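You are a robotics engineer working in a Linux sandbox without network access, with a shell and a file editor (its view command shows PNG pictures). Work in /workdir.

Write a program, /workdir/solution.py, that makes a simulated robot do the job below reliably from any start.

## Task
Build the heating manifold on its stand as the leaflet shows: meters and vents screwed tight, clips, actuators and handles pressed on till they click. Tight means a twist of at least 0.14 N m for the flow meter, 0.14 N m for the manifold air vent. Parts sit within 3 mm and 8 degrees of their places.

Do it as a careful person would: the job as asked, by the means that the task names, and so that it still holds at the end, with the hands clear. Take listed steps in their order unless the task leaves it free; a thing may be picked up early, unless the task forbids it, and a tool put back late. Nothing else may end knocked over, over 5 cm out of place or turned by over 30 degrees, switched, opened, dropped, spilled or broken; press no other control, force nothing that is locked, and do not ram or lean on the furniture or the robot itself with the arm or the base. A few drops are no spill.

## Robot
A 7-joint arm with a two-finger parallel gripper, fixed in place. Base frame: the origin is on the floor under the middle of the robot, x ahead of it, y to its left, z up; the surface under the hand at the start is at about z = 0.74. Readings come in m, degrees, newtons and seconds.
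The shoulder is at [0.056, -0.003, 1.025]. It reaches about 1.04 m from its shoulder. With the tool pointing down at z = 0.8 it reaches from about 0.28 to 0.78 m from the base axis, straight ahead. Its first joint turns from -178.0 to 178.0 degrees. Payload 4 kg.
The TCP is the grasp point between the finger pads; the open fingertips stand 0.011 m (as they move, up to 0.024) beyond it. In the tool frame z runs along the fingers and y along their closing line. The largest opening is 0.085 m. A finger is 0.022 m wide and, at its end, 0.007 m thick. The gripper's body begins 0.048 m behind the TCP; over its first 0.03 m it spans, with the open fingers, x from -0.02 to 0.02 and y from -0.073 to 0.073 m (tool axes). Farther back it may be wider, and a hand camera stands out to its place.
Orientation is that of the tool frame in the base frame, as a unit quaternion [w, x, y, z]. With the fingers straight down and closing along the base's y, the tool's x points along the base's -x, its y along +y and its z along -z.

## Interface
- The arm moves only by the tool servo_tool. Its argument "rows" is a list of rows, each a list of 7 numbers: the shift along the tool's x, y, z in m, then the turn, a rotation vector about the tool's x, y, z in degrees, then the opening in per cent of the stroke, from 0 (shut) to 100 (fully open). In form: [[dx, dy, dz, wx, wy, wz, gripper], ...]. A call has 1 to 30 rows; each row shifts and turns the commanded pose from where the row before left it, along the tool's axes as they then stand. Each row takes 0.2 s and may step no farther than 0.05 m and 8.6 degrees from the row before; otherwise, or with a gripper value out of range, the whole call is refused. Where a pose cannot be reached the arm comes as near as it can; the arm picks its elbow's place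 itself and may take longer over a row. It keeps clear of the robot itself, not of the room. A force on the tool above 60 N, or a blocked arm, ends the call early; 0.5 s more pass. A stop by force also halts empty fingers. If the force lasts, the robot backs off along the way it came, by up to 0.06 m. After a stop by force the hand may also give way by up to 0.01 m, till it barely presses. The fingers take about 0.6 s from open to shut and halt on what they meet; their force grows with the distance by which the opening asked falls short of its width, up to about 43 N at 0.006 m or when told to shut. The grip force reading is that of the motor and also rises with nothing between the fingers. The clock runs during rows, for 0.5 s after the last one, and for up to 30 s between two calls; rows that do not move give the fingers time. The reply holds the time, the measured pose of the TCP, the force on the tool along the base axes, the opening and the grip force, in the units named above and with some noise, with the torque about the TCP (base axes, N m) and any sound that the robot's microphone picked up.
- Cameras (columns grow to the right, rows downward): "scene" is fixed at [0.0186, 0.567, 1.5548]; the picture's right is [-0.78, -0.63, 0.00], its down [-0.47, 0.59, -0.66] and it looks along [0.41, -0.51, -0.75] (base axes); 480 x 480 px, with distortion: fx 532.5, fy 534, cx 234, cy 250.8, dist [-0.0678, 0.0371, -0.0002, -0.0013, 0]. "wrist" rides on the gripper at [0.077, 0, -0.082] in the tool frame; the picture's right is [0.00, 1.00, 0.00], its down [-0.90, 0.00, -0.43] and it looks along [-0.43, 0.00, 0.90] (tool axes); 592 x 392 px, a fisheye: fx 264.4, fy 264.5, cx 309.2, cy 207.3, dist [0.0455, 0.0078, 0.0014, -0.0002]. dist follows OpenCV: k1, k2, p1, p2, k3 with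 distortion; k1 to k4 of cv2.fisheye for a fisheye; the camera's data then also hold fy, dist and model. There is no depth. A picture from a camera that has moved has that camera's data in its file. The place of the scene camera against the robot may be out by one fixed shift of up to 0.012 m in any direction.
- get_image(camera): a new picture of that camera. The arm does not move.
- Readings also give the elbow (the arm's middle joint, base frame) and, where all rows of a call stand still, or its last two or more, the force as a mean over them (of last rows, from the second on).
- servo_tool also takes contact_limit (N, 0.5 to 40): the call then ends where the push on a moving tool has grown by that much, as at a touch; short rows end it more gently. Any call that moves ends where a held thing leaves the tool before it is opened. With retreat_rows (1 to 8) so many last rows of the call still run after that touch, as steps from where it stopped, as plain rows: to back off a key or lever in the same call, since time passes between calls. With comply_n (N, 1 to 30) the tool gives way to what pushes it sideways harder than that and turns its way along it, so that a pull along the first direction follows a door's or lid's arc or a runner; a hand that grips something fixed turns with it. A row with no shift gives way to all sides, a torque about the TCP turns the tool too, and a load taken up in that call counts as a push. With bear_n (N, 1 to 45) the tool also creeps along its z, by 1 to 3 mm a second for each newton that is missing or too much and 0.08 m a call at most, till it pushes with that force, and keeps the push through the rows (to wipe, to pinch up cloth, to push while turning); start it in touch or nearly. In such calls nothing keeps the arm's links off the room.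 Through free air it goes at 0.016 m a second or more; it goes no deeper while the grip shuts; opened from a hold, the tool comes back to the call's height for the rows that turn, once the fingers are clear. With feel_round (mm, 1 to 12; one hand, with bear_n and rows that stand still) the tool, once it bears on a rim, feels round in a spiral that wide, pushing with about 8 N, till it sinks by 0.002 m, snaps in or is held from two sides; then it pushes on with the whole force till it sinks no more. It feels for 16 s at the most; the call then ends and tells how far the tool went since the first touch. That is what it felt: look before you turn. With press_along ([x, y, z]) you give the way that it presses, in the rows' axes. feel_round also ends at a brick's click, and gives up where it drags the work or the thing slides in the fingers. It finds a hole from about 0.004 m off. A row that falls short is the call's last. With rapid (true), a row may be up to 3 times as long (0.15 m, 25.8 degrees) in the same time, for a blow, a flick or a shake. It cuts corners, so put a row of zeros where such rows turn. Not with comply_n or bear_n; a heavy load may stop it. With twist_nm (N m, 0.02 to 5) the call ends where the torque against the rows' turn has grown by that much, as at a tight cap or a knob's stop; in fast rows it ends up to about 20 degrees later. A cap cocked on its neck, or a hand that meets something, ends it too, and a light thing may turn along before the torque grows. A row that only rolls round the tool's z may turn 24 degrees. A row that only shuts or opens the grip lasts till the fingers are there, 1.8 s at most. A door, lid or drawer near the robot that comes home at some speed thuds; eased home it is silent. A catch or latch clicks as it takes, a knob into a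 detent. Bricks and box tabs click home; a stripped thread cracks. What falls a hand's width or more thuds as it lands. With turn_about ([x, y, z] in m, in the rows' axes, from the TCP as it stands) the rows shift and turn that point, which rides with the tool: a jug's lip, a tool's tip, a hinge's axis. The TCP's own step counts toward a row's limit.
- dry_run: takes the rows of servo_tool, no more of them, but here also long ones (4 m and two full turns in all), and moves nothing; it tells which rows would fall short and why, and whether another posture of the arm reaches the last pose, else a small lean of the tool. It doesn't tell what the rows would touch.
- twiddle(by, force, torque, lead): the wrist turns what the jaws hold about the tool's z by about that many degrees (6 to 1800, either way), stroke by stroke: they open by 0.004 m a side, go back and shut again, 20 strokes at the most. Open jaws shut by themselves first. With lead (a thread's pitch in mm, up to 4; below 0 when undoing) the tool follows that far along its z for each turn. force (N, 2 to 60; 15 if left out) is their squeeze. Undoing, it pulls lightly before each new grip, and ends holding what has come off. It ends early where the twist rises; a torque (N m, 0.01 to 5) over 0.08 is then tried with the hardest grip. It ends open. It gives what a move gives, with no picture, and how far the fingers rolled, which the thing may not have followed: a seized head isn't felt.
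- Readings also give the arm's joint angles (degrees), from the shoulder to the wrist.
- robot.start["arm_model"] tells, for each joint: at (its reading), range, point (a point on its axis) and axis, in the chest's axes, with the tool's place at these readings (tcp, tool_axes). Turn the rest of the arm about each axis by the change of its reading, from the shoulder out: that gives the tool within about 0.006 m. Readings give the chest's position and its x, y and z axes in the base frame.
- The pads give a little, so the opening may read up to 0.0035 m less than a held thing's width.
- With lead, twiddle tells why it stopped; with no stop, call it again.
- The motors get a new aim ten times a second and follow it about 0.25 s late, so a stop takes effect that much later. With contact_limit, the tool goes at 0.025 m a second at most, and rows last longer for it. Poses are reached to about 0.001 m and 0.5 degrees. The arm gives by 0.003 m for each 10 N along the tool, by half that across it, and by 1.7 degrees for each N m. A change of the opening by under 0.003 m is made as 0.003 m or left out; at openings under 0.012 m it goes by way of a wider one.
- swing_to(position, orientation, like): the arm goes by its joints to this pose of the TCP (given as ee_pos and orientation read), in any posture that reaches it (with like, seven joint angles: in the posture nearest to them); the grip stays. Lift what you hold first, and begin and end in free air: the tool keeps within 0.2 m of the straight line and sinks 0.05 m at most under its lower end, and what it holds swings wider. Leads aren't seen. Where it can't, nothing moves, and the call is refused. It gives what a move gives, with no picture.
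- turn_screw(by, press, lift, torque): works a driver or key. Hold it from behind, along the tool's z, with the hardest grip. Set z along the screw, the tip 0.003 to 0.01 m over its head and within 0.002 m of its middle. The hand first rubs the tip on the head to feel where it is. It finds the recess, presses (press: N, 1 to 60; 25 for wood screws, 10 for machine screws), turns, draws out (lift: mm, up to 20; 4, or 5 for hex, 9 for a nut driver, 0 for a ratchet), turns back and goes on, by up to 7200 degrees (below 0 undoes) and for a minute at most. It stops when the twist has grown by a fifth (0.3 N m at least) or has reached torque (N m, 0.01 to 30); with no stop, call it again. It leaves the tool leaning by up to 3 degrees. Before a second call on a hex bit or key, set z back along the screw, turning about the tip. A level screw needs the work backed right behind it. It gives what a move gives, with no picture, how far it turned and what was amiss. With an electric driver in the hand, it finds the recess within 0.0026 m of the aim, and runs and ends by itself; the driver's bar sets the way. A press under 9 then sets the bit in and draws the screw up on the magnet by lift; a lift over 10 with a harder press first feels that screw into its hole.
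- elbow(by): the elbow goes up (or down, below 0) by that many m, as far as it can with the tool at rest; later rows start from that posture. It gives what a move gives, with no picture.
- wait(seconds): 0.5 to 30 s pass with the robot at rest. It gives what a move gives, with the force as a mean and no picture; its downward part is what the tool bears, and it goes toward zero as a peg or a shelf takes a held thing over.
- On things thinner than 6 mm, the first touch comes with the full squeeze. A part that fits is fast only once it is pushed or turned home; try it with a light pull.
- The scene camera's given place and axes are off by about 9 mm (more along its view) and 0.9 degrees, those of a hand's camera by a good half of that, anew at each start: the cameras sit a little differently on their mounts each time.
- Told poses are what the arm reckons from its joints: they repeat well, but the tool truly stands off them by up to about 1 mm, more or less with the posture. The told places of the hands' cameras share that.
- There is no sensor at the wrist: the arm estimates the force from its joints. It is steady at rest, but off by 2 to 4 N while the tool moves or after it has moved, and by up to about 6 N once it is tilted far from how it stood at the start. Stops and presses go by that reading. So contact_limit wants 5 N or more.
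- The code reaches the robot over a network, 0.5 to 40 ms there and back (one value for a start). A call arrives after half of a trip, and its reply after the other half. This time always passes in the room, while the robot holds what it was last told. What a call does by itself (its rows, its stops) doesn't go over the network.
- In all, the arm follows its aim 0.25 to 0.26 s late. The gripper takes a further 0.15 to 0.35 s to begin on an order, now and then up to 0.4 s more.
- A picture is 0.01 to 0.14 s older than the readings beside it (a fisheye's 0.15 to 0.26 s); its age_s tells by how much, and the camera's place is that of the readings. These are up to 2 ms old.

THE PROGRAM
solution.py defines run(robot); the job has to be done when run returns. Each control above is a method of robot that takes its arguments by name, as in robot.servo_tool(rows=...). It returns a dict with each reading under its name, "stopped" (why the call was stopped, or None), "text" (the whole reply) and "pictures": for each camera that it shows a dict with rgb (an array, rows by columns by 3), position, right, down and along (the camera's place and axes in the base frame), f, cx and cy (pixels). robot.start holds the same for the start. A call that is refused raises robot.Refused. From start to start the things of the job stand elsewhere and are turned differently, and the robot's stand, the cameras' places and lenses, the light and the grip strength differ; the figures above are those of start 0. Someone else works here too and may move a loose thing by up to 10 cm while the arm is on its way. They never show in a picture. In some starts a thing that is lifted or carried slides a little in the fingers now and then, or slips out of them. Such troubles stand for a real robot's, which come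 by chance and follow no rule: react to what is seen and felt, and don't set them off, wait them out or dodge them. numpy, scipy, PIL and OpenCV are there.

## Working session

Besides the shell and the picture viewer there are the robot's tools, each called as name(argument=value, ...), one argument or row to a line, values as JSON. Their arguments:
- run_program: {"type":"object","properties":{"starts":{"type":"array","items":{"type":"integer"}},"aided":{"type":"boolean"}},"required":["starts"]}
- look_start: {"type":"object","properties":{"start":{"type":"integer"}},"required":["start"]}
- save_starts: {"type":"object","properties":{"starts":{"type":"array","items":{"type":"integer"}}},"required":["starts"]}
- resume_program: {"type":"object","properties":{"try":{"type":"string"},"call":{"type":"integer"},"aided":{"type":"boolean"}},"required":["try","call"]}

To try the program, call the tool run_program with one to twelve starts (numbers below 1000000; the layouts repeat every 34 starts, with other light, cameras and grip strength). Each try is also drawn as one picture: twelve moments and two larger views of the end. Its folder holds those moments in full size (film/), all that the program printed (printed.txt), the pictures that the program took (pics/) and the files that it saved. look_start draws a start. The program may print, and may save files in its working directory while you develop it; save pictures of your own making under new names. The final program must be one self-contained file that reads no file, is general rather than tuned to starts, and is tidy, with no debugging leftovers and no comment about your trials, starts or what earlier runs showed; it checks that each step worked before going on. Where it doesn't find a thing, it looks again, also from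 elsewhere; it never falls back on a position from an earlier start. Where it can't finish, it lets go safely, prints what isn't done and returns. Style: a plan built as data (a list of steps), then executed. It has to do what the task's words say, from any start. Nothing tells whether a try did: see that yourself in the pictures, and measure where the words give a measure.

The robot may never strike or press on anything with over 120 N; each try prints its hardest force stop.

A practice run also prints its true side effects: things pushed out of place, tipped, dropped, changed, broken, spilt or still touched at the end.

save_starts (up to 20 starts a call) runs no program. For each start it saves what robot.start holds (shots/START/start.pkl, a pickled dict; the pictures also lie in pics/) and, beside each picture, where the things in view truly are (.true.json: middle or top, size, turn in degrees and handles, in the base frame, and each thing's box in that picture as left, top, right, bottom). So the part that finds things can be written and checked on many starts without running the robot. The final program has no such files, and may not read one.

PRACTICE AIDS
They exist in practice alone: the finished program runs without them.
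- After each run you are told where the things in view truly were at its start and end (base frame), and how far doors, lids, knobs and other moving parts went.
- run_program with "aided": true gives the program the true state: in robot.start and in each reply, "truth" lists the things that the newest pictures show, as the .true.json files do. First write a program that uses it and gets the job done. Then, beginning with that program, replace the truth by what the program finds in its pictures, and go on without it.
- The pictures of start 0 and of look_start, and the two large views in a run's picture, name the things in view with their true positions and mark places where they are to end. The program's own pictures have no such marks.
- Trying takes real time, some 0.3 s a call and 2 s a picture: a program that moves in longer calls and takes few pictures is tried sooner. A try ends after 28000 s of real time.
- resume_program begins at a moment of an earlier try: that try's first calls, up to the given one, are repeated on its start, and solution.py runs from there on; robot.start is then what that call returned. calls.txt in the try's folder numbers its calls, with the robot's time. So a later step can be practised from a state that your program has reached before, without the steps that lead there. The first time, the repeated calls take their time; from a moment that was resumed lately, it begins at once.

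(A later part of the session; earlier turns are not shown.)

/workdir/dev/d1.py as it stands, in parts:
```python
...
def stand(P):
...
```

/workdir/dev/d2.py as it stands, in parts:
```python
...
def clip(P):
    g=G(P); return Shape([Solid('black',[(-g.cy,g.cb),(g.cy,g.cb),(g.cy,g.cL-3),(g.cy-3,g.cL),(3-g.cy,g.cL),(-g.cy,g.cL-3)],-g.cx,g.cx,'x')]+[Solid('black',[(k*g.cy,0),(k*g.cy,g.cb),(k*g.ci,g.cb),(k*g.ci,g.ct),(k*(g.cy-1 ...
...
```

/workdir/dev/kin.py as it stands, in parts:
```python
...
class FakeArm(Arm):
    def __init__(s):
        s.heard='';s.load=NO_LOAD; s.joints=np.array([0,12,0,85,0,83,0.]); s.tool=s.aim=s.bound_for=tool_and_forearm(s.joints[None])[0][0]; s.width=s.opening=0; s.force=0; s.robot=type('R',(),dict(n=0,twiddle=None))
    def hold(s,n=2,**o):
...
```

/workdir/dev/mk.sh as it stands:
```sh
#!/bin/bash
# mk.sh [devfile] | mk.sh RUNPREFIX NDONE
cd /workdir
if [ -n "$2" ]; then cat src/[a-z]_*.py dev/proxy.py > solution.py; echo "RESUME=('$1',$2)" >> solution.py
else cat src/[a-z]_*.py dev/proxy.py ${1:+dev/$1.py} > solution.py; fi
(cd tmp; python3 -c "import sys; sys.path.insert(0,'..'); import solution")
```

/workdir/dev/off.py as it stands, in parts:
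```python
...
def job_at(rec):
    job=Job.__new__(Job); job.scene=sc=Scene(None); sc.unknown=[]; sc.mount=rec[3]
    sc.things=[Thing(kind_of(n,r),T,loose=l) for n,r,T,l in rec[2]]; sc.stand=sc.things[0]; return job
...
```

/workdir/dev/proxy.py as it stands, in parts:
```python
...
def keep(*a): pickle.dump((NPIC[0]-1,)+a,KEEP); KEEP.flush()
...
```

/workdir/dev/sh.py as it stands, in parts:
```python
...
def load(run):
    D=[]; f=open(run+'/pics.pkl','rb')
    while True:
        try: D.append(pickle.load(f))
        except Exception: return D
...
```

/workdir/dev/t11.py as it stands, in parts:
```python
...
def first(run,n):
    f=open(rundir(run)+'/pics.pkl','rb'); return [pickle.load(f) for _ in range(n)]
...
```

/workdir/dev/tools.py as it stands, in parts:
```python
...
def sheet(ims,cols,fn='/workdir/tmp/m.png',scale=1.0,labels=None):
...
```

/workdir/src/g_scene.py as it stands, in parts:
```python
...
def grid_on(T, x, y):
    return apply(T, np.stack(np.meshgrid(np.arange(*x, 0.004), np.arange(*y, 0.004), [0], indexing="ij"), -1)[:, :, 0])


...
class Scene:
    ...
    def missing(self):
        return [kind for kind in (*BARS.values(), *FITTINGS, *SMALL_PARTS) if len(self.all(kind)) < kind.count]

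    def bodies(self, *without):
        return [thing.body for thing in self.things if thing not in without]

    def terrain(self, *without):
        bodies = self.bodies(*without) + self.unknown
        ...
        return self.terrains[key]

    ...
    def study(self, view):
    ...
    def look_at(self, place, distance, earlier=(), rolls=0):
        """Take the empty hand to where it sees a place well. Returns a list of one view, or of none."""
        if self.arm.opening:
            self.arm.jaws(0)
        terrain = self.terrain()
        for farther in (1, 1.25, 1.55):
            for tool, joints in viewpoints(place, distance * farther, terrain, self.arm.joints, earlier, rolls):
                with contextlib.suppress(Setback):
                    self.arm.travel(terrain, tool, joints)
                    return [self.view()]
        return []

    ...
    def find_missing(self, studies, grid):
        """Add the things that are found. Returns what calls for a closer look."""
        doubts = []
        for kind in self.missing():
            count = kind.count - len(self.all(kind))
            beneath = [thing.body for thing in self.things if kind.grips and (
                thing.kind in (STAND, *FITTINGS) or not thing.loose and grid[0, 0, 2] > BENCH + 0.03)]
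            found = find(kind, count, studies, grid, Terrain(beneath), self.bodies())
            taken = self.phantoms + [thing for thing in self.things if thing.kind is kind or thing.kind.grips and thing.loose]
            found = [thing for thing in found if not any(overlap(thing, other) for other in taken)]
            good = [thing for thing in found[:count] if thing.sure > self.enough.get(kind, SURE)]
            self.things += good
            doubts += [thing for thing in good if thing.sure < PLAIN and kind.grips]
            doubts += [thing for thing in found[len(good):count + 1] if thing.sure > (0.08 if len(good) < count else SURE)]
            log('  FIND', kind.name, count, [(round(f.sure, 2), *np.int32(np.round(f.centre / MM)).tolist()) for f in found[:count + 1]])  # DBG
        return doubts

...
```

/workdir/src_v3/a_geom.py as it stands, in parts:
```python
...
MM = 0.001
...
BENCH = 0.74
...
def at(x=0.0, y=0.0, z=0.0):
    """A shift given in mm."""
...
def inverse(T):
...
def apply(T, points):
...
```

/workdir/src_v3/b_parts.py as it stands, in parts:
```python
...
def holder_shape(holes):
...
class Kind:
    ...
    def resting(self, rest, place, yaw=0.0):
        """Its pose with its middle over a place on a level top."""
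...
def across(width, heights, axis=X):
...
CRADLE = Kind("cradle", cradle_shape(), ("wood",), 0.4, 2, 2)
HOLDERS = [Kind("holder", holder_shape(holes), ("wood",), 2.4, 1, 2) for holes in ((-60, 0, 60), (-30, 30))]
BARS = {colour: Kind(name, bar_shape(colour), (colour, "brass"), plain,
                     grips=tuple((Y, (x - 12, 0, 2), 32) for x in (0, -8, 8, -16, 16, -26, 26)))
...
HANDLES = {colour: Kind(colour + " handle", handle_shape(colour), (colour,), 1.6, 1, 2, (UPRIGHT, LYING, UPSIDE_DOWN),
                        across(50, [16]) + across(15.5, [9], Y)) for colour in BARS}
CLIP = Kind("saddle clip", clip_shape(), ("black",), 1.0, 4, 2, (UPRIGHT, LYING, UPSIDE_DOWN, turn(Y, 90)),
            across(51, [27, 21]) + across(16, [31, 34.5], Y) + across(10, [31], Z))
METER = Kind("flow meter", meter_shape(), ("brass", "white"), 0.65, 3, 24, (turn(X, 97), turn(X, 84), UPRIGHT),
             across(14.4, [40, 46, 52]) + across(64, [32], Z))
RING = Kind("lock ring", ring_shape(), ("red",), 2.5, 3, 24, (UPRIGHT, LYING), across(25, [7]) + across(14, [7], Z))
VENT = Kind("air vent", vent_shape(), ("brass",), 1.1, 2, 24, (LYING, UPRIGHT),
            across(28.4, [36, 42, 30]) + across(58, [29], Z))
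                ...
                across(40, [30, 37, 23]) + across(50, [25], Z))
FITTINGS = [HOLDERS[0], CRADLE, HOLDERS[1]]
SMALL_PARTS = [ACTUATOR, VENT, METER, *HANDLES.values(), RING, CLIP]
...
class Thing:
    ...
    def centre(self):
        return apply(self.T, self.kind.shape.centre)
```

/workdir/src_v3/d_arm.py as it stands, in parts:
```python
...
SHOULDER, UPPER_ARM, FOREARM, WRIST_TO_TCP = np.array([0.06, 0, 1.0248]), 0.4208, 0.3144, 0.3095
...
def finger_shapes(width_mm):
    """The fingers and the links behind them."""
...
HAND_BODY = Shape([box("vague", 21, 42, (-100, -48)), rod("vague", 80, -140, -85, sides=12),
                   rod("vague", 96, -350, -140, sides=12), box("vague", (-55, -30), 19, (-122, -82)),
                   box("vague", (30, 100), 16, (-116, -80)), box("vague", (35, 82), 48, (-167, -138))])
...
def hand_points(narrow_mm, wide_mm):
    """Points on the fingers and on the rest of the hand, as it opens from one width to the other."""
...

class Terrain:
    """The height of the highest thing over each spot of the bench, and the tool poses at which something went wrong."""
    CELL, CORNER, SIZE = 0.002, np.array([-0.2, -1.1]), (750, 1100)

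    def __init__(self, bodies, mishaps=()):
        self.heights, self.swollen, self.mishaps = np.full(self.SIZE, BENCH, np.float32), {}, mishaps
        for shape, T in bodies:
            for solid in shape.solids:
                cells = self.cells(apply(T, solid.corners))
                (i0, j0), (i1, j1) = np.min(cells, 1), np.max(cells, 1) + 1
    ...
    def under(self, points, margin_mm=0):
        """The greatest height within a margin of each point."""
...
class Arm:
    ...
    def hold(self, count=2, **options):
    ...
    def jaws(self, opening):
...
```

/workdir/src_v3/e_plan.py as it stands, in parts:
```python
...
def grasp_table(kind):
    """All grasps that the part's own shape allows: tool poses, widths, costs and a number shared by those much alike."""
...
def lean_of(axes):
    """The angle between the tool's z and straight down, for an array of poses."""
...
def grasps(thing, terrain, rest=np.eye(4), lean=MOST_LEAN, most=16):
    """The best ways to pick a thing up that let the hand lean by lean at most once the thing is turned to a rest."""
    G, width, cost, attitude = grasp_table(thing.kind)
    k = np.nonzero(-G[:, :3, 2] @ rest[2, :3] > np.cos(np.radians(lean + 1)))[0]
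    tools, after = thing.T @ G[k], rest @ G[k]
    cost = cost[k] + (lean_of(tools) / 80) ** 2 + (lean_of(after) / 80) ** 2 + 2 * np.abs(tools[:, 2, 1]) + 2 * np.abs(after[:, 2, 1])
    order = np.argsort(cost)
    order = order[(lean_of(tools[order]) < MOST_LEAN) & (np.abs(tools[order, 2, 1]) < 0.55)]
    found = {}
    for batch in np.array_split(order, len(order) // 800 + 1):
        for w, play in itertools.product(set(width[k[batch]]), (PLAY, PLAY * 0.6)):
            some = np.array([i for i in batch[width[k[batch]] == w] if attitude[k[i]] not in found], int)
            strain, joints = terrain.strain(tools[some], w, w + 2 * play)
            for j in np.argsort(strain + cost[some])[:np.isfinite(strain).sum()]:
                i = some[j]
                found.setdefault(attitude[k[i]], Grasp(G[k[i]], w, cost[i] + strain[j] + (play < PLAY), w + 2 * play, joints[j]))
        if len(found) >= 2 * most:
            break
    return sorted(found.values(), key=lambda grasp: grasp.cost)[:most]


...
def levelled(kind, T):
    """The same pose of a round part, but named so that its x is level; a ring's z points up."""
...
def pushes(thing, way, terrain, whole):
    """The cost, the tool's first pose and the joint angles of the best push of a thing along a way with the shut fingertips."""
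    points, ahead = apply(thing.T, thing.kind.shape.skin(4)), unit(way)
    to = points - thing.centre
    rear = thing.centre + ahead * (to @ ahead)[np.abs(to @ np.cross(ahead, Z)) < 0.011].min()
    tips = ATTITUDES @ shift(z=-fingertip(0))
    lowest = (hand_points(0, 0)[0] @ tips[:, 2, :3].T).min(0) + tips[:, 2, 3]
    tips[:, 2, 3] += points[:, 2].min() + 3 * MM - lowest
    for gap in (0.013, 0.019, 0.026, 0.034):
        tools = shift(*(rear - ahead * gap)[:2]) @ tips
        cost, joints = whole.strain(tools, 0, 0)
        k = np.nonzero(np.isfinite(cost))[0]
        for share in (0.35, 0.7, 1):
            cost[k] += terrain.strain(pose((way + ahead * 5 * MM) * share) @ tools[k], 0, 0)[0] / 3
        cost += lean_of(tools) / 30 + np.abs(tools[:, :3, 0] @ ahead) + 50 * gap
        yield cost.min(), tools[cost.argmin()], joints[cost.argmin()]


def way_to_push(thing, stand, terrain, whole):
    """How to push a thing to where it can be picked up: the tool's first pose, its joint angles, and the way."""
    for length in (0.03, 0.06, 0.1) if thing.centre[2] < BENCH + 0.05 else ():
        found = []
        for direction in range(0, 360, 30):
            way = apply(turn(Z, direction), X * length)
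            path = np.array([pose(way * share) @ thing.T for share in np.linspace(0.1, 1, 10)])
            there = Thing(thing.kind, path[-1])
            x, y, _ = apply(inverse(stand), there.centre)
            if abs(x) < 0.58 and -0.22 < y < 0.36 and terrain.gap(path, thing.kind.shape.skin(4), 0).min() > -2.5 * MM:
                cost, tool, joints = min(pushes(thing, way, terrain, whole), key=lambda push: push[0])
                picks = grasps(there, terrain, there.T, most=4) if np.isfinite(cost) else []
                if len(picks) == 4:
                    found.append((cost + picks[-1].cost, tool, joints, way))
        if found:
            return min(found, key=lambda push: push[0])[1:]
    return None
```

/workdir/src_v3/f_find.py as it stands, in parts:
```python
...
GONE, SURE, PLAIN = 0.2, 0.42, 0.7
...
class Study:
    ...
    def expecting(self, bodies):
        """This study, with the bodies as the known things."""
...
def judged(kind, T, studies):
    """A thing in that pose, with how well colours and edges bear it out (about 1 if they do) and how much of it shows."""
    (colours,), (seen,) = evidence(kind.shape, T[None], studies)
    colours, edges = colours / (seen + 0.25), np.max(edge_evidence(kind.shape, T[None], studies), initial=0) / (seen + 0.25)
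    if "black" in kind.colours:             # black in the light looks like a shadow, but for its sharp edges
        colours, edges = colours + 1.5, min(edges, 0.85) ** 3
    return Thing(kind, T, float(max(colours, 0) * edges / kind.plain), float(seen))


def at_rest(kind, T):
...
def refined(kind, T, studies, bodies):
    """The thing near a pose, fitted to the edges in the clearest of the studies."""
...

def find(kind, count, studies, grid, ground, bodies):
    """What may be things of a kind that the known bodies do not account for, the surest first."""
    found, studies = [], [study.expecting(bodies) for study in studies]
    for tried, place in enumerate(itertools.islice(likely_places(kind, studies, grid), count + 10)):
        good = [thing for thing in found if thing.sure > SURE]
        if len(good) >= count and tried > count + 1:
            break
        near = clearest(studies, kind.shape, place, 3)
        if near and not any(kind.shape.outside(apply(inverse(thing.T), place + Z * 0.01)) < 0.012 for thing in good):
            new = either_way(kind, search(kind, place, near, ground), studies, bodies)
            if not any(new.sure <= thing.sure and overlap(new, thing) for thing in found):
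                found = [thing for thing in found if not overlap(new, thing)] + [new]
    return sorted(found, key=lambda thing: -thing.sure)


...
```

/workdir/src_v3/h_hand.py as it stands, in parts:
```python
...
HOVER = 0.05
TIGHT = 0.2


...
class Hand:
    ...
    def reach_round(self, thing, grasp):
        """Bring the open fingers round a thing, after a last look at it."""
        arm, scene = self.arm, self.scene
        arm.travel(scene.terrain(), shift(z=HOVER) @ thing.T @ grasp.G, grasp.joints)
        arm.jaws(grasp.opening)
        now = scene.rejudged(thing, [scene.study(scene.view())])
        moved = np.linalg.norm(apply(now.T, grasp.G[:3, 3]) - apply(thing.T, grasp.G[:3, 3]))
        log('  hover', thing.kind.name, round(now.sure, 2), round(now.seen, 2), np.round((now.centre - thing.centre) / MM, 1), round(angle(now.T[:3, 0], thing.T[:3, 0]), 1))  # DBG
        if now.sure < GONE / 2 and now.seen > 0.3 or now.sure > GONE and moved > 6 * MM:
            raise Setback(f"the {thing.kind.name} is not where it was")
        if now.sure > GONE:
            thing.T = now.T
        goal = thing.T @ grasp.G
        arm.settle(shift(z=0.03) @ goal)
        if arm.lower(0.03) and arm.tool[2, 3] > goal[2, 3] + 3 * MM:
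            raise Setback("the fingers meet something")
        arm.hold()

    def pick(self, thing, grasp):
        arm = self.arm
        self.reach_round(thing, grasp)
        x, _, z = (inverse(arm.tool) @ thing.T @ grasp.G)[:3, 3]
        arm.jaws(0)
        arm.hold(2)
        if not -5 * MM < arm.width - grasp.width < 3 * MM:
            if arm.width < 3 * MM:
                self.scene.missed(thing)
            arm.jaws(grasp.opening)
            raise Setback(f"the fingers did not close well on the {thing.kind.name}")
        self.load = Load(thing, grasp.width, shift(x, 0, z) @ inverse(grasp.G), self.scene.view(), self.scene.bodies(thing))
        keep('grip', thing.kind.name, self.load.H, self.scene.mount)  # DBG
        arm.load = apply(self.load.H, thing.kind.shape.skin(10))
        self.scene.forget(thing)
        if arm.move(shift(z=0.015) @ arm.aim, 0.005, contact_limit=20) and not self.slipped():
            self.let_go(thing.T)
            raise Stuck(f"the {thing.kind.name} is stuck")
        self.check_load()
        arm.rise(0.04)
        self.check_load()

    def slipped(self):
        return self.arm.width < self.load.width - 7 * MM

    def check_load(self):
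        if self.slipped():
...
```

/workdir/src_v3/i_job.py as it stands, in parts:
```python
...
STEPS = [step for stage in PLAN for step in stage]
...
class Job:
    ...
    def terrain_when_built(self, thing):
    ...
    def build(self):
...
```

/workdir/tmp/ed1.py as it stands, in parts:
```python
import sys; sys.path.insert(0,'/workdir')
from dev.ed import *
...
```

```bash
cd /workdir && cat > tmp/ed2.py <<'EOF'
import sys; sys.path.insert(0,'/workdir')
from dev.ed import *
# A
sub('f_find','''        colours, edges = colours + 1.5, min(edges, 0.85) ** 3
''','''        colours, edges = colours + 1.5, min(edges, 0.85) ** 3
    if kind in (METER, VENT) and T[2, 2] > 0.98:            # upright, they turn their sides from the light
        colours += 0.7
''')
sub('h_hand','''        if now.sure < GONE / 2 and now.seen > 0.3 or now.sure > GONE and moved > 6 * MM:
''','''        if now.sure < GONE / 2 and now.seen > 0.3 and thing.on_bench or now.sure > GONE and moved > 6 * MM:
''')
sub('b_parts','''        return apply(self.T, self.kind.shape.centre)
''','''        return apply(self.T, self.kind.shape.centre)

    @property
    def on_bench(self):
        return self.centre[2] < BENCH + 0.055
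''')
# F
sub('b_parts','''HOLDERS = [Kind("holder", holder_shape(holes), ("wood",), 2.4, 1, 2) for holes in ((-60, 0, 60), (-30, 30))]
''','''HOLES = (-60, 0, 60), (-30, 30)
HOLDERS = [Kind("holder", holder_shape(holes), ("wood",), 2.4, 1, 2) for holes in HOLES]
''')
sub('b_parts','''FITTINGS = [''','''SOCKETS = {(part, holder): [at(x, 0, 4) for x in holes] for part, holder, holes in zip((METER, VENT), HOLDERS, HOLES)}
FITTINGS = [''')
sub('f_find','''def find(kind, count, studies, grid, ground, bodies):
    """What may be things of a kind that the known bodies do not account for, the surest first."""
    found, studies = [], [study.expecting(bodies) for study in studies]
''','''def find(kind, count, studies, grid, ground, bodies, sockets=()):
    """What may be things of a kind that the known bodies do not account for, the surest first; also those in sockets."""
    studies = [study.expecting(bodies) for study in studies]
    found = [refined(kind, T, studies, bodies) for T in sockets]
''')
sub('g_scene','''            found = find(kind, count, studies, grid, Terrain(beneath), self.bodies())
''','''            sockets = [thing.T @ place for thing in self.things for place in SOCKETS.get((kind, thing.kind), ())]
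            found = find(kind, count, studies, grid, Terrain(beneath), self.bodies(), sockets)
''')
# B
sub('h_hand','''        arm.jaws(0)
        arm.hold(2)
        if not -5 * MM''','''        self.grip(grasp.width - GENTLY if thing.kind in SMALL_PARTS and thing.on_bench else 0)
        if not -5 * MM''')
sub('h_hand','''    def pick(self, thing, grasp):
''','''    def grip(self, opening):
        """Close the fingers to an opening, and all the way if they are slack there."""
        self.arm.jaws(opening)
        self.arm.hold(2)
        if opening and self.arm.squeeze < SLACK:
            self.grip(0)

    def pick(self, thing, grasp):
''')
sub('h_hand','''    def slipped(self):
        return''','''    def slipped(self):
        if self.arm.opening and self.arm.squeeze < SLACK:
            self.grip(self.arm.opening)
        return''')
sub('h_hand','''TIGHT = 0.2
''','''TIGHT = 0.2                             # N m
GENTLY, SLACK = 3 * MM, 8               # how far under its width a small part is gripped; the least force of a grip (N)
''')
# D
sub('d_arm','''class Terrain:
''','''def lowest_of_hand(tools, width):
    """For each tool pose, the height of the hand's lowest point."""
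    corners = np.vstack([shape.corners for shape in (*finger_shapes(round(width / MM)), HAND_BODY)])
    return (tools[:, 2, :3] @ corners.T).min(1) + tools[:, 2, 3]


class Terrain:
''')
sub('e_plan','''    tools, after = thing.T @ G[k], rest @ G[k]
''','''    floor = apply(rest, thing.kind.shape.corners)[:, 2].min() + 1.3 * MM
    for w in set(width):
        k = k[(width[k] != w) | (lowest_of_hand(rest @ G[k], w) > floor)]
    tools, after = thing.T @ G[k], rest @ G[k]
''')
sub('e_plan','''    lowest = (hand_points(0, 0)[0] @ tips[:, 2, :3].T).min(0) + tips[:, 2, 3]
    tips[:, 2, 3] += points[:, 2].min() + 3 * MM - lowest
''','''    tips[:, 2, 3] += points[:, 2].min() + 3 * MM - lowest_of_hand(tips, 0)
''')
sub('e_plan','''if thing.centre[2] < BENCH + 0.05 else ()''','''if thing.on_bench else ()''')
EOF
./py tmp/ed2.py; time ./py -m dev.t6; ./py -c "
from dev.off import *
for k in SMALL_PARTS: print(k.name,len(grasp_table(k)[0]))
" 2>&1 | tail
```

```text
saddle clip 0 [16, 7, 0, 10] [True, True, False, True]
saddle clip 1 [6, 16, 2, 5] [True, True, True, True]
saddle clip 2 [0, 2, 16, 0] [False, True, True, False]
saddle clip 3 [0, 7, 0, 16] [False, True, False, True]
red handle 0 [16, 4, 0] [True, True, False]
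red handle 1 [3, 16, 0] [True, True, False]
red handle 2 [0, 0, 16] [False, False, True]
actuator 0 [16, 16, 0] [True, True, False]
actuator 1 [16, 16, 16] [True, True, True]
actuator 2 [0, 16, 16] [False, True, True]
lock ring 0 [16, 0] [True, False]
lock ring 1 [0, 16] [False, True]
flow meter 0 [16, 16, 5] [True, True, True]
flow meter 1 [16, 16, 16] [True, True, True]
flow meter 2 [6, 16, 16] [True, True, True]
air vent 0 [16, 16] [True, True]
air vent 1 [16, 16] [True, True]
actuator 136920
air vent 138240
flow meter 105888
blue handle 5760
red handle 5760
lock ring 69120
saddle clip 12816
real	0m32.103s
user	0m31.621s
sys	0m0.436s
```

```bash
cd /workdir && cat > tmp/ed3.py <<'EOF'
import sys; sys.path.insert(0,'/workdir')
from dev.ed import *
sub('b_parts','across(50, [16]) + across(15.5, [9], Y))','across(50, [16]) + across(15.5, [9], Y) + across(50, [13]))')
sub('b_parts','across(25, [7]) + across(14, [7], Z))','across(25, [7]) + across(14, [7], Z) + across(25, [9]))')
EOF
./py tmp/ed3.py; ./py -m dev.t6 | grep -e handle -e ring; dev/mk.sh e41
```

```text
red handle 0 [16, 4, 0] [True, True, False]
red handle 1 [3, 16, 0] [True, True, False]
red handle 2 [0, 0, 16] [False, False, True]
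lock ring 0 [16, 0] [True, False]
lock ring 1 [0, 16] [False, True]
```

run_program(
  starts=[23,30],
  aided=true,
)

```text
start 23: the program ran to its end; ended at 127 s after 68 calls; force stops 0; side effects: none; picture: runs/037_start23/film.png
truly, at the start (base frame, m): flow bar middle [0.335, 0.192, 0.782], turned -90.0 degrees; return bar middle [0.335, -0.188, 0.782], turned -90.0 degrees; red lock ring middle [0.401, 0.387, 0.747], turned -166.0 degrees; red lock ring middle [0.418, 0.201, 0.747], turned -59.0 degrees; red lock ring middle [0.694, 0.163, 0.747], turned 36.0 degrees; saddle clip middle [0.283, 0.133, 0.748], turned 17.0 degrees; saddle clip middle [0.522, 0.449, 0.748], turned 117.0 degrees; saddle clip middle [0.59, -0.423, 0.748], turned -23.0 degrees; saddle clip middle [0.474, -0.16, 0.748], turned 96.0 degrees; flow meter middle [0.506, 0.165, 0.751], turned 78.0 degrees; valve actuator middle [0.412, -0.089, 0.76], turned -77.0 degrees; flow meter middle [0.341, 0.423, 0.751], turned 160.0 degrees; valve actuator middle [0.331, -0.454, 0.76], turned -160.0 degrees; flow meter middle [0.464, 0.345, 0.776], turned -57.0 degrees; valve actuator middle [0.664, -0.132, 0.76], turned -169.0 degrees; manifold air vent middle [0.512, 0.367, 0.754], turned 105.0 degrees
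truly, at the end (base frame, m): flow bar middle [0.335, 0.192, 0.782], turned -90.0 degrees; return bar middle [0.335, -0.188, 0.782], turned -90.0 degrees; red lock ring middle [0.401, 0.387, 0.747], turned -166.0 degrees; red lock ring middle [0.418, 0.201, 0.747], turned -59.0 degrees; red lock ring middle [0.694, 0.163, 0.747], turned 36.0 degrees; saddle clip middle [0.283, 0.133, 0.748], turned 17.0 degrees; saddle clip middle [0.522, 0.449, 0.748], turned 117.0 degrees; saddle clip middle [0.59, -0.423, 0.748], turned -23.0 degrees; saddle clip middle [0.474, -0.16, 0.748], turned 96.0 degrees; valve actuator middle [0.412, -0.089, 0.76], turned -77.0 degrees; flow meter middle [0.341, 0.423, 0.751], turned 160.0 degrees; valve actuator middle [0.331, -0.454, 0.76], turned -160.0 degrees; valve actuator middle [0.664, -0.132, 0.76], turned -169.0 degrees; manifold air vent middle [0.512, 0.367, 0.754], turned 105.0 degrees; blue butterfly handle middle [0.56, -0.204, 0.748], turned 158.0 degrees
[]

start 30: the program ran to its end; ended at 175 s after 94 calls; force stops 0; side effects: none; picture: runs/037_start30/film.png
truly, at the start (base frame, m): flow bar middle [0.372, -0.102, 0.782], turned -135.0 degrees; return bar middle [0.093, -0.564, 0.776], turned 138.0 degrees; red lock ring middle [0.6, -0.36, 0.747], turned -64.0 degrees; red lock ring middle [0.795, -0.132, 0.747], turned -7.0 degrees; red lock ring middle [0.746, -0.057, 0.747], turned 150.0 degrees; saddle clip middle [0.501, -0.261, 0.748], turned -129.0 degrees; saddle clip middle [0.74, -0.168, 0.748], turned 74.0 degrees; saddle clip middle [0.443, -0.477, 0.748], turned -29.0 degrees; saddle clip middle [0.261, -0.62, 0.748], turned 121.0 degrees; flow meter middle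 [0.546, -0.015, 0.751], turned 45.0 degrees; valve actuator middle [-0.011, -0.569, 0.76], turned 157.0 degrees; flow meter middle [0.475, -0.141, 0.751], turned -115.0 degrees; valve actuator middle [0.125, -0.782, 0.76], turned -135.0 degrees; flow meter middle [0.522, -0.442, 0.751], turned -1.0 degrees; valve actuator middle [0.017, -0.659, 0.76], turned 96.0 degrees; manifold air vent middle [0.387, -0.204, 0.754], turned -125.0 degrees
truly, at the end (base frame, m): flow bar middle [0.372, -0.102, 0.782], turned -135.0 degrees; return bar middle [0.093, -0.564, 0.776], turned 138.0 degrees; red lock ring middle [0.6, -0.36, 0.747], turned -64.0 degrees; red lock ring middle [0.795, -0.132, 0.747], turned -7.0 degrees; red lock ring middle [0.746, -0.057, 0.747], turned 150.0 degrees; saddle clip middle [0.501, -0.261, 0.748], turned -129.0 degrees; saddle clip middle [0.74, -0.168, 0.748], turned 74.0 degrees; saddle clip middle [0.443, -0.477, 0.748], turned -29.0 degrees; saddle clip middle [0.261, -0.62, 0.748], turned 121.0 degrees; flow meter middle [0.546, -0.015, 0.751], turned 45.0 degrees; valve actuator middle [-0.011, -0.569, 0.76], turned 157.0 degrees; flow meter middle [0.475, -0.141, 0.751], turned -115.0 degrees; valve actuator middle [0.125, -0.782, 0.76], turned -135.0 degrees; flow meter middle [0.522, -0.442, 0.751], turned -1.0 degrees; valve actuator middle [0.017, -0.659, 0.76], turned 96.0 degrees; manifold air vent middle [0.387, -0.204, 0.754], turned -125.0 degrees
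[]
```

```bash
cd /workdir && grep -e FIND -e STAND -e CALIB runs/037_start23/log.txt | grep -e meter -e vent | cut -c1-150; grep -e FIND -e STAND -e CALIB runs/037_start30/log.txt | cut -c1-150; cat > dev/t13.py <<'EOF'
from dev.off import *
te=Terrain([])
for kind,ri,r in ((RING,1,0),(HANDLES['red'],2,1),(HANDLES['red'],1,0),(CLIP,2,1),(CLIP,1,0)):
    G,width,cost,att=grasp_table(kind); rest=kind.rests[r]
    print(kind.name,ri,r,[len(grasps(Thing(kind,kind.resting(kind.rests[ri],(0.6,0.0,BENCH),y)),te,rest)) for y in range(0,360,30)])
    T=kind.resting(kind.rests[ri],(0.6,0,BENCH),0); A=kind.resting(rest,(0.6,0,BENCH),0)
    for w in set(width):
        g=G[width==w]; ok=(lean_of(T@g)<58)&(lean_of(A@g)<58)
        a,b=lowest_of_hand(T@g[ok],w)-BENCH,lowest_of_hand(A@g[ok],w)-BENCH
        print('  ',w,ok.sum(),np.round(np.sort(np.minimum(a,b))[::-1][:8]/MM,1))
EOF
./py -m dev.t13
```

```text
  FIND air vent 2 [(0.96, 511, 367, 754), (0.92, 495, 237, 754), (0.04, 463, 344, 780)]
  FIND flow meter 3 [(1.05, 505, 165, 751), (0.89, 464, 346, 772), (0.68, 340, 422, 751), (0.0, 597, 208, 772)]
  FIND flow meter 1 [(0.86, 340, 423, 751), (0.0, 597, 208, 772)]
STAND [1.04, 0.46, 0.0]
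CALIB 0.45 [ 1.1 -0.5 -3.1] [ 371.7 -372.3  739.9] -134.24 wall 52 cpu 5
  FIND return bar 1 [(1.11, 92, -564, 776)]
  FIND flow bar 1 [(1.13, 372, -104, 780)]
  FIND holder 1 [(0.86, 605, -238, 748), (0.48, 114, -375, 748)]
  FIND cradle 2 [(3.8, 99, -379, 759), (2.04, 368, -109, 759), (0.0, 570, -102, 759)]
  FIND holder 1 [(0.68, 596, -64, 748), (0.0, 379, -235, 748)]
  FIND actuator 3 [(0.66, 17, -660, 760), (0.61, 125, -784, 760), (0.52, -12, -571, 760), (0.0, 443, -314, 898)]
  FIND air vent 2 [(0.79, 708, -276, 754), (0.74, 386, -204, 754), (0.0, 576, -77, 769)]
  FIND flow meter 3 [(1.25, 523, -441, 751), (0.71, 476, -140, 751), (0.41, 547, -16, 751), (0.0, 564, -284, 777)]
  FIND blue handle 1 [(1.03, 234, -490, 748), (0.0, 137, -639, 751)]
  FIND red handle 1 [(0.99, 345, -547, 748), (0.36, 796, -130, 749)]
  FIND lock ring 3 [(1.34, 600, -359, 747), (0.98, 748, -54, 747), (0.77, 799, -130, 747)]
  FIND saddle clip 4 [(1.68, 444, -477, 748), (1.19, 265, -621, 748), (0.96, 742, -168, 748), (0.85, 502, -259, 748)]
  FIND actuator 3 [(1.0, 17, -659, 760), (0.72, 126, -783, 760), (0.65, -13, -569, 760), (0.0, 461, -297, 878)]
  FIND flow meter 1 [(0.68, 548, -15, 751), (0.0, 564, -284, 777)]
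  FIND actuator 1 [(0.87, -13, -571, 760), (0.0, 461, -297, 878)]
  FIND flow meter 1 [(1.01, 548, -15, 751), (0.0, 564, -284, 777)]
lock ring 1 0 [0, 0, 0, 0, 0, 0, 0, 0, 0, 0, 0, 0]
   0.025 2160 [ 1.   0.8  0.4  0.4  0.3  0.2  0.2 -0.2]
   0.014 0 []
red handle 2 1 [0, 0, 0, 0, 0, 0, 0, 0, 0, 0, 0, 0]
   0.05 400 [-2.3 -2.3 -2.4 -2.5 -2.7 -2.8 -2.9 -3.1]
   0.0155 0 []
red handle 1 0 [4, 4, 0, 0, 0, 4, 4, 4, 4, 4, 4, 4]
   0.05 400 [1.9 1.9 1.8 1.8 1.  0.8 0.6 0.6]
   0.0155 0 []
saddle clip 2 1 [2, 2, 1, 0, 1, 2, 2, 2, 2, 2, 2, 2]
   0.051000000000000004 400 [2.2 1.8 1.  1.  0.9 0.9 0.6 0.2]
   0.01 0 []
   0.016 0 []
saddle clip 1 0 [7, 7, 1, 0, 1, 7, 7, 7, 7, 7, 7, 7]
   0.051000000000000004 400 [2.7 2.7 2.5 2.5 2.5 2.3 2.3 2.3]
   0.01 0 []
   0.016 0 []
```

```bash
cd /workdir && cat > tmp/ed3.py <<'EOF'
import sys; sys.path.insert(0,'/workdir')
from dev.ed import *
sub('b_parts',' + across(50, [13]))',')')
sub('b_parts','across(25, [9]))','across(25, [11.5]))')
EOF
./py tmp/ed3.py; ./py -m dev.t13 | head -2
cat > dev/real.py <<'EOF'
"""kinematic dry run on the real layouts: real.py n..."""
from dev.kin import *
def scene_rec(n):
    for p in ('037','036','035','034','032'):
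        if glob.glob('/workdir/runs/%s_start%d'%(p,n)):
            K=[]; f=open('/workdir/runs/%s_start%d/keep.pkl'%(p,n),'rb')
            while True:
                k=pickle.load(f)
                if k[1]=='scene': return k
def real(n):
    rec=scene_rec(n); job=job_at(rec); job.scene.arm=job.arm=FakeArm(); job.hand=Hand(job.arm,job.scene)
    job.done={STEPS[i]:job.scene.things[j] for i,j in rec[4].items()}; return job
if __name__=='__main__':
    for n in map(int,sys.argv[1:]):
        job=real(n); STAT.clear(); NOTE.clear(); t=time.time(); miss=[k.name for k in job.scene.missing()]
        try: job.build()
        except Setback as e: NOTE.append('GAVE UP '+str(e))
        c=collections.Counter(n.split('[')[0] for n in NOTE)
        print(n,miss,'done',len(job.done),'moves',len(STAT['moves']),'deg',int(sum(STAT['deg'])),'%ds'%(time.time()-t),dict(c),flush=True)
EOF
(./py -m dev.real $(seq 0 16) > tmp/r1.txt 2>&1 &) ; ./py -m dev.real $(seq 17 33) > tmp/r2.txt 2>&1; cat tmp/r1.txt tmp/r2.txt
```

```text
lock ring 1 0 [5, 5, 1, 0, 1, 5, 5, 5, 5, 5, 5, 5]
   0.025 2160 [2.  1.9 1.7 1.7 1.7 1.2 1.1 1.1]
Traceback (most recent call last):
  File "/workdir/dev/real.py", line 16, in <module>
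    try: job.build()
         ~~~~~~~~~^^
  File "/workdir/src/i_job.py", line 184, in build
    self.attempt(self.clear_room)
    ~~~~~~~~~~~~^^^^^^^^^^^^^^^^^
  File "/workdir/src/i_job.py", line 174, in attempt
    action(*arguments)
    ~~~~~~^^^^^^^^^^^^
  File "/workdir/src/i_job.py", line 75, in clear_room
    self.put_aside(thing)
    ~~~~~~~~~~~~~~^^^^^^^
  File "/workdir/src/i_job.py", line 63, in put_aside
    self.hand.shift_thing(thing, move)
    ~~~~~~~~~~~~~~~~~~~~~^^^^^^^^^^^^^
  File "/workdir/src/h_hand.py", line 173, in shift_thing
    self.put_down(move.T, move.joints)
    ~~~~~~~~~~~~~^^^^^^^^^^^^^^^^^^^^^
  File "/workdir/src/h_hand.py", line 166, in put_down
    self.carry(T, joints, 0.025)
    ~~~~~~~~~~^^^^^^^^^^^^^^^^^^
  File "/workdir/src/h_hand.py", line 141, in carry
    return self.look_at_load()
           ~~~~~~~~~~~~~~~~~^^
  File "/workdir/src/h_hand.py", line 133, in look_at_load
    self.check_load()
    ~~~~~~~~~~~~~~~^^
  File "/workdir/src/h_hand.py", line 127, in check_load
    if self.slipped():
       ~~~~~~~~~~~~^^
  File "/workdir/src/h_hand.py", line 122, in slipped
    if self.arm.opening and self.arm.squeeze < SLACK:
                            ^^^^^^^^^^^^^^^^
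AttributeError: 'FakeArm' object has no attribute 'squeeze'
```

```bash
cd /workdir && pkill -f dev.real; sed -i 's/s.force=0; s.robot/s.force=0; s.squeeze=20; s.robot/' dev/kin.py; (./py -m dev.real $(seq 0 16) > tmp/r1.txt 2>&1 &) ; ./py -m dev.real $(seq 17 33) > tmp/r2.txt 2>&1; cat tmp/r1.txt tmp/r2.txt
```

```text
Still running in the background as job /tmp/bash_jobs.1000/3dfde3586d2e (pid 18293).
```

```bash
cd /workdir && cat tmp/r1.txt tmp/r2.txt
```

```text
0 [] done 19 moves 33 deg 9437 66s {'ASIDE actuator ': 1, 'PUSH flow meter ': 1}
1 [] done 19 moves 34 deg 9527 56s {}
2 [] done 19 moves 32 deg 9647 50s {'ASIDE lock ring ': 1}
3 [] done 19 moves 34 deg 9759 58s {'ASIDE red handle ': 1}
4 [] done 19 moves 35 deg 9444 49s {}
5 [] done 19 moves 35 deg 9593 61s {}
6 [] done 19 moves 32 deg 10050 43s {'PUSH saddle clip ': 1}
7 [] done 19 moves 35 deg 9301 51s {}
8 [] done 10 moves 20 deg 6165 29s {'ASIDE lock ring ': 1, 'ASIDE saddle clip ': 1, 'SETBACK no flow meter can be picked up ': 12}
9 [] done 19 moves 34 deg 10137 51s {}
10 [] done 19 moves 37 deg 11116 57s {'ASIDE lock ring ': 1, 'ASIDE actuator ': 1, 'ASIDE red handle ': 1, 'PUSH blue handle ': 1}
11 [] done 19 moves 37 deg 11197 52s {'ASIDE actuator ': 1, 'ASIDE flow meter ': 1}
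12 [] done 19 moves 40 deg 11427 62s {'ASIDE actuator ': 1, 'ASIDE lock ring ': 1, 'PUSH flow meter ': 1}
13 [] done 19 moves 34 deg 9686 60s {'ASIDE lock ring ': 1, 'ASIDE saddle clip ': 1}
14 [] done 19 moves 35 deg 10161 49s {}
15 [] done 10 moves 21 deg 9309 40s {'ASIDE lock ring ': 1, 'SETBACK no flow meter can be picked up ': 12}
17 [] done 19 moves 38 deg 10783 81s {'ASIDE flow meter ': 1, 'ASIDE lock ring ': 1, 'PUSH blue handle ': 1}
18 [] done 19 moves 35 deg 9685 51s {'ASIDE actuator ': 1}
19 [] done 19 moves 33 deg 9972 52s {'ASIDE actuator ': 1, 'ASIDE air vent ': 1, 'ASIDE flow meter ': 1}
20 [] done 19 moves 32 deg 9926 49s {'ASIDE flow meter ': 1, 'ASIDE lock ring ': 1, 'ASIDE saddle clip ': 1}
21 [] done 7 moves 15 deg 5730 21s {'ASIDE saddle clip ': 1, 'SETBACK no blue handle can be picked up ': 12}
22 [] done 19 moves 33 deg 9244 44s {}
23 [] done 19 moves 36 deg 10623 53s {'ASIDE flow meter ': 1, 'ASIDE saddle clip ': 1}
24 [] done 19 moves 36 deg 10919 55s {'ASIDE actuator ': 1, 'ASIDE flow meter ': 2, 'SETBACK no free way for the arm ': 2, 'PUSH red handle ': 1}
25 [] done 19 moves 35 deg 9139 47s {}
26 [] done 19 moves 35 deg 9920 50s {'ASIDE air vent ': 1, 'ASIDE flow meter ': 1}
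27 [] done 19 moves 38 deg 10746 61s {'ASIDE actuator ': 1, 'ASIDE flow meter ': 1, 'ASIDE blue handle ': 1, 'PUSH red handle ': 1}
28 [] done 19 moves 37 deg 11093 44s {'ASIDE air vent ': 1, 'ASIDE flow meter ': 1}
29 [] done 19 moves 29 deg 10353 38s {'ASIDE actuator ': 1, 'ASIDE lock ring ': 1, 'ASIDE saddle clip ': 2}
30 [] done 19 moves 35 deg 9152 61s {'ASIDE saddle clip ': 1}
31 [] done 19 moves 38 deg 10460 84s {'ASIDE actuator ': 1, 'SETBACK no free way for the arm ': 1, 'PUSH flow meter ': 1}
32 [] done 5 moves 21 deg 5161 32s {'ASIDE blue handle ': 1, 'SETBACK no free way for the arm ': 12, 'unreachable move': 24}
33 [] done 19 moves 34 deg 9955 52s {'ASIDE air vent ': 1}
```

```bash
cd /workdir && cat dev/top.py; cat > dev/t14.py <<'EOF'
from dev.real import *
ims=[]
for n in map(int,sys.argv[1:]):
    job=real(n); sc=job.scene; S=sc.stand.T
    g=grid_on(S,(-0.62,0.62),(-0.3,0.36)); g=np.stack(np.meshgrid(np.arange(0.36,-0.3,-0.0015),np.arange(-0.6,0.6,0.0015),indexing='ij'),-1)
    P=apply(S,np.dstack([g[...,1],g[...,0],0*g[...,0]])); h=sc.terrain().under(P)-BENCH
    im=cv2.applyColorMap(np.uint8(np.sqrt((h/0.15).clip(0,1))*255),cv2.COLORMAP_TURBO)[...,::-1].copy()
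    px=lambda p:(int((apply(inverse(S),p)[0]+0.6)/0.0015),int((0.36-apply(inverse(S),p)[1])/0.0015))
    for r in (0.3,0.5,0.7,0.85): cv2.circle(im,px(SHOULDER),int(r/0.0015),(120,120,120),1)
    for t in sc.things:
        if t.kind in SMALL_PARTS:
            t.T=levelled(t.kind,t.T); a,b=(min([g.cost for g in grasps(t,te,t.T,most=2)],default=np.inf) for te in (sc.terrain(t),job.terrain_when_built(t)))
            cv2.putText(im,'%s %.0f/%.0f'%(t.kind.name.split()[-1][:5],a,b),tuple(np.add(px(t.centre),(-20,-18)).tolist()),0,0.4,(255,255,255) if b<9 else (255,255,0),1)
    ims.append(im)
sheet(ims,2,labels=sys.argv[1:])
EOF
./py -m dev.t14 8 15 21 32
```

```text
from dev.off import *
def topview(sc,marks=(),half=(0.62,0.36),px=0.001):
    te=sc.terrain(); g=np.stack(np.meshgrid(np.arange(-half[0],half[0],px),np.arange(half[1],-half[1]+0.06,-px),[0]),-1)[:,:,0]
    h=(te.under(apply(sc.stand.T,g))-BENCH)
    im=cv2.applyColorMap(np.uint8(np.clip(np.sqrt(h/0.16),0,1)*255),cv2.COLORMAP_TURBO)[...,::-1].copy()
    def P(p): q=apply(inverse(sc.stand.T),p); return int((q[0]+half[0])/px),int((half[1]-q[1])/px)
    for t in sc.things:
        if t.loose and t.kind.grips: cv2.putText(im,t.kind.name[:9],P(t.centre),0,0.4,(255,255,255),1)
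    for r in (0.3,0.4,0.5,0.6,0.7,0.8,0.9): cv2.circle(im,P(SHOULDER),int(r/px),(120,120,120),1)
    for m in marks: cv2.circle(im,P(m),12,(255,0,255),2)
    return im
def scene_rec(run,n=-1): return [r for r in kept(run) if r[1]=='scene'][n]
```

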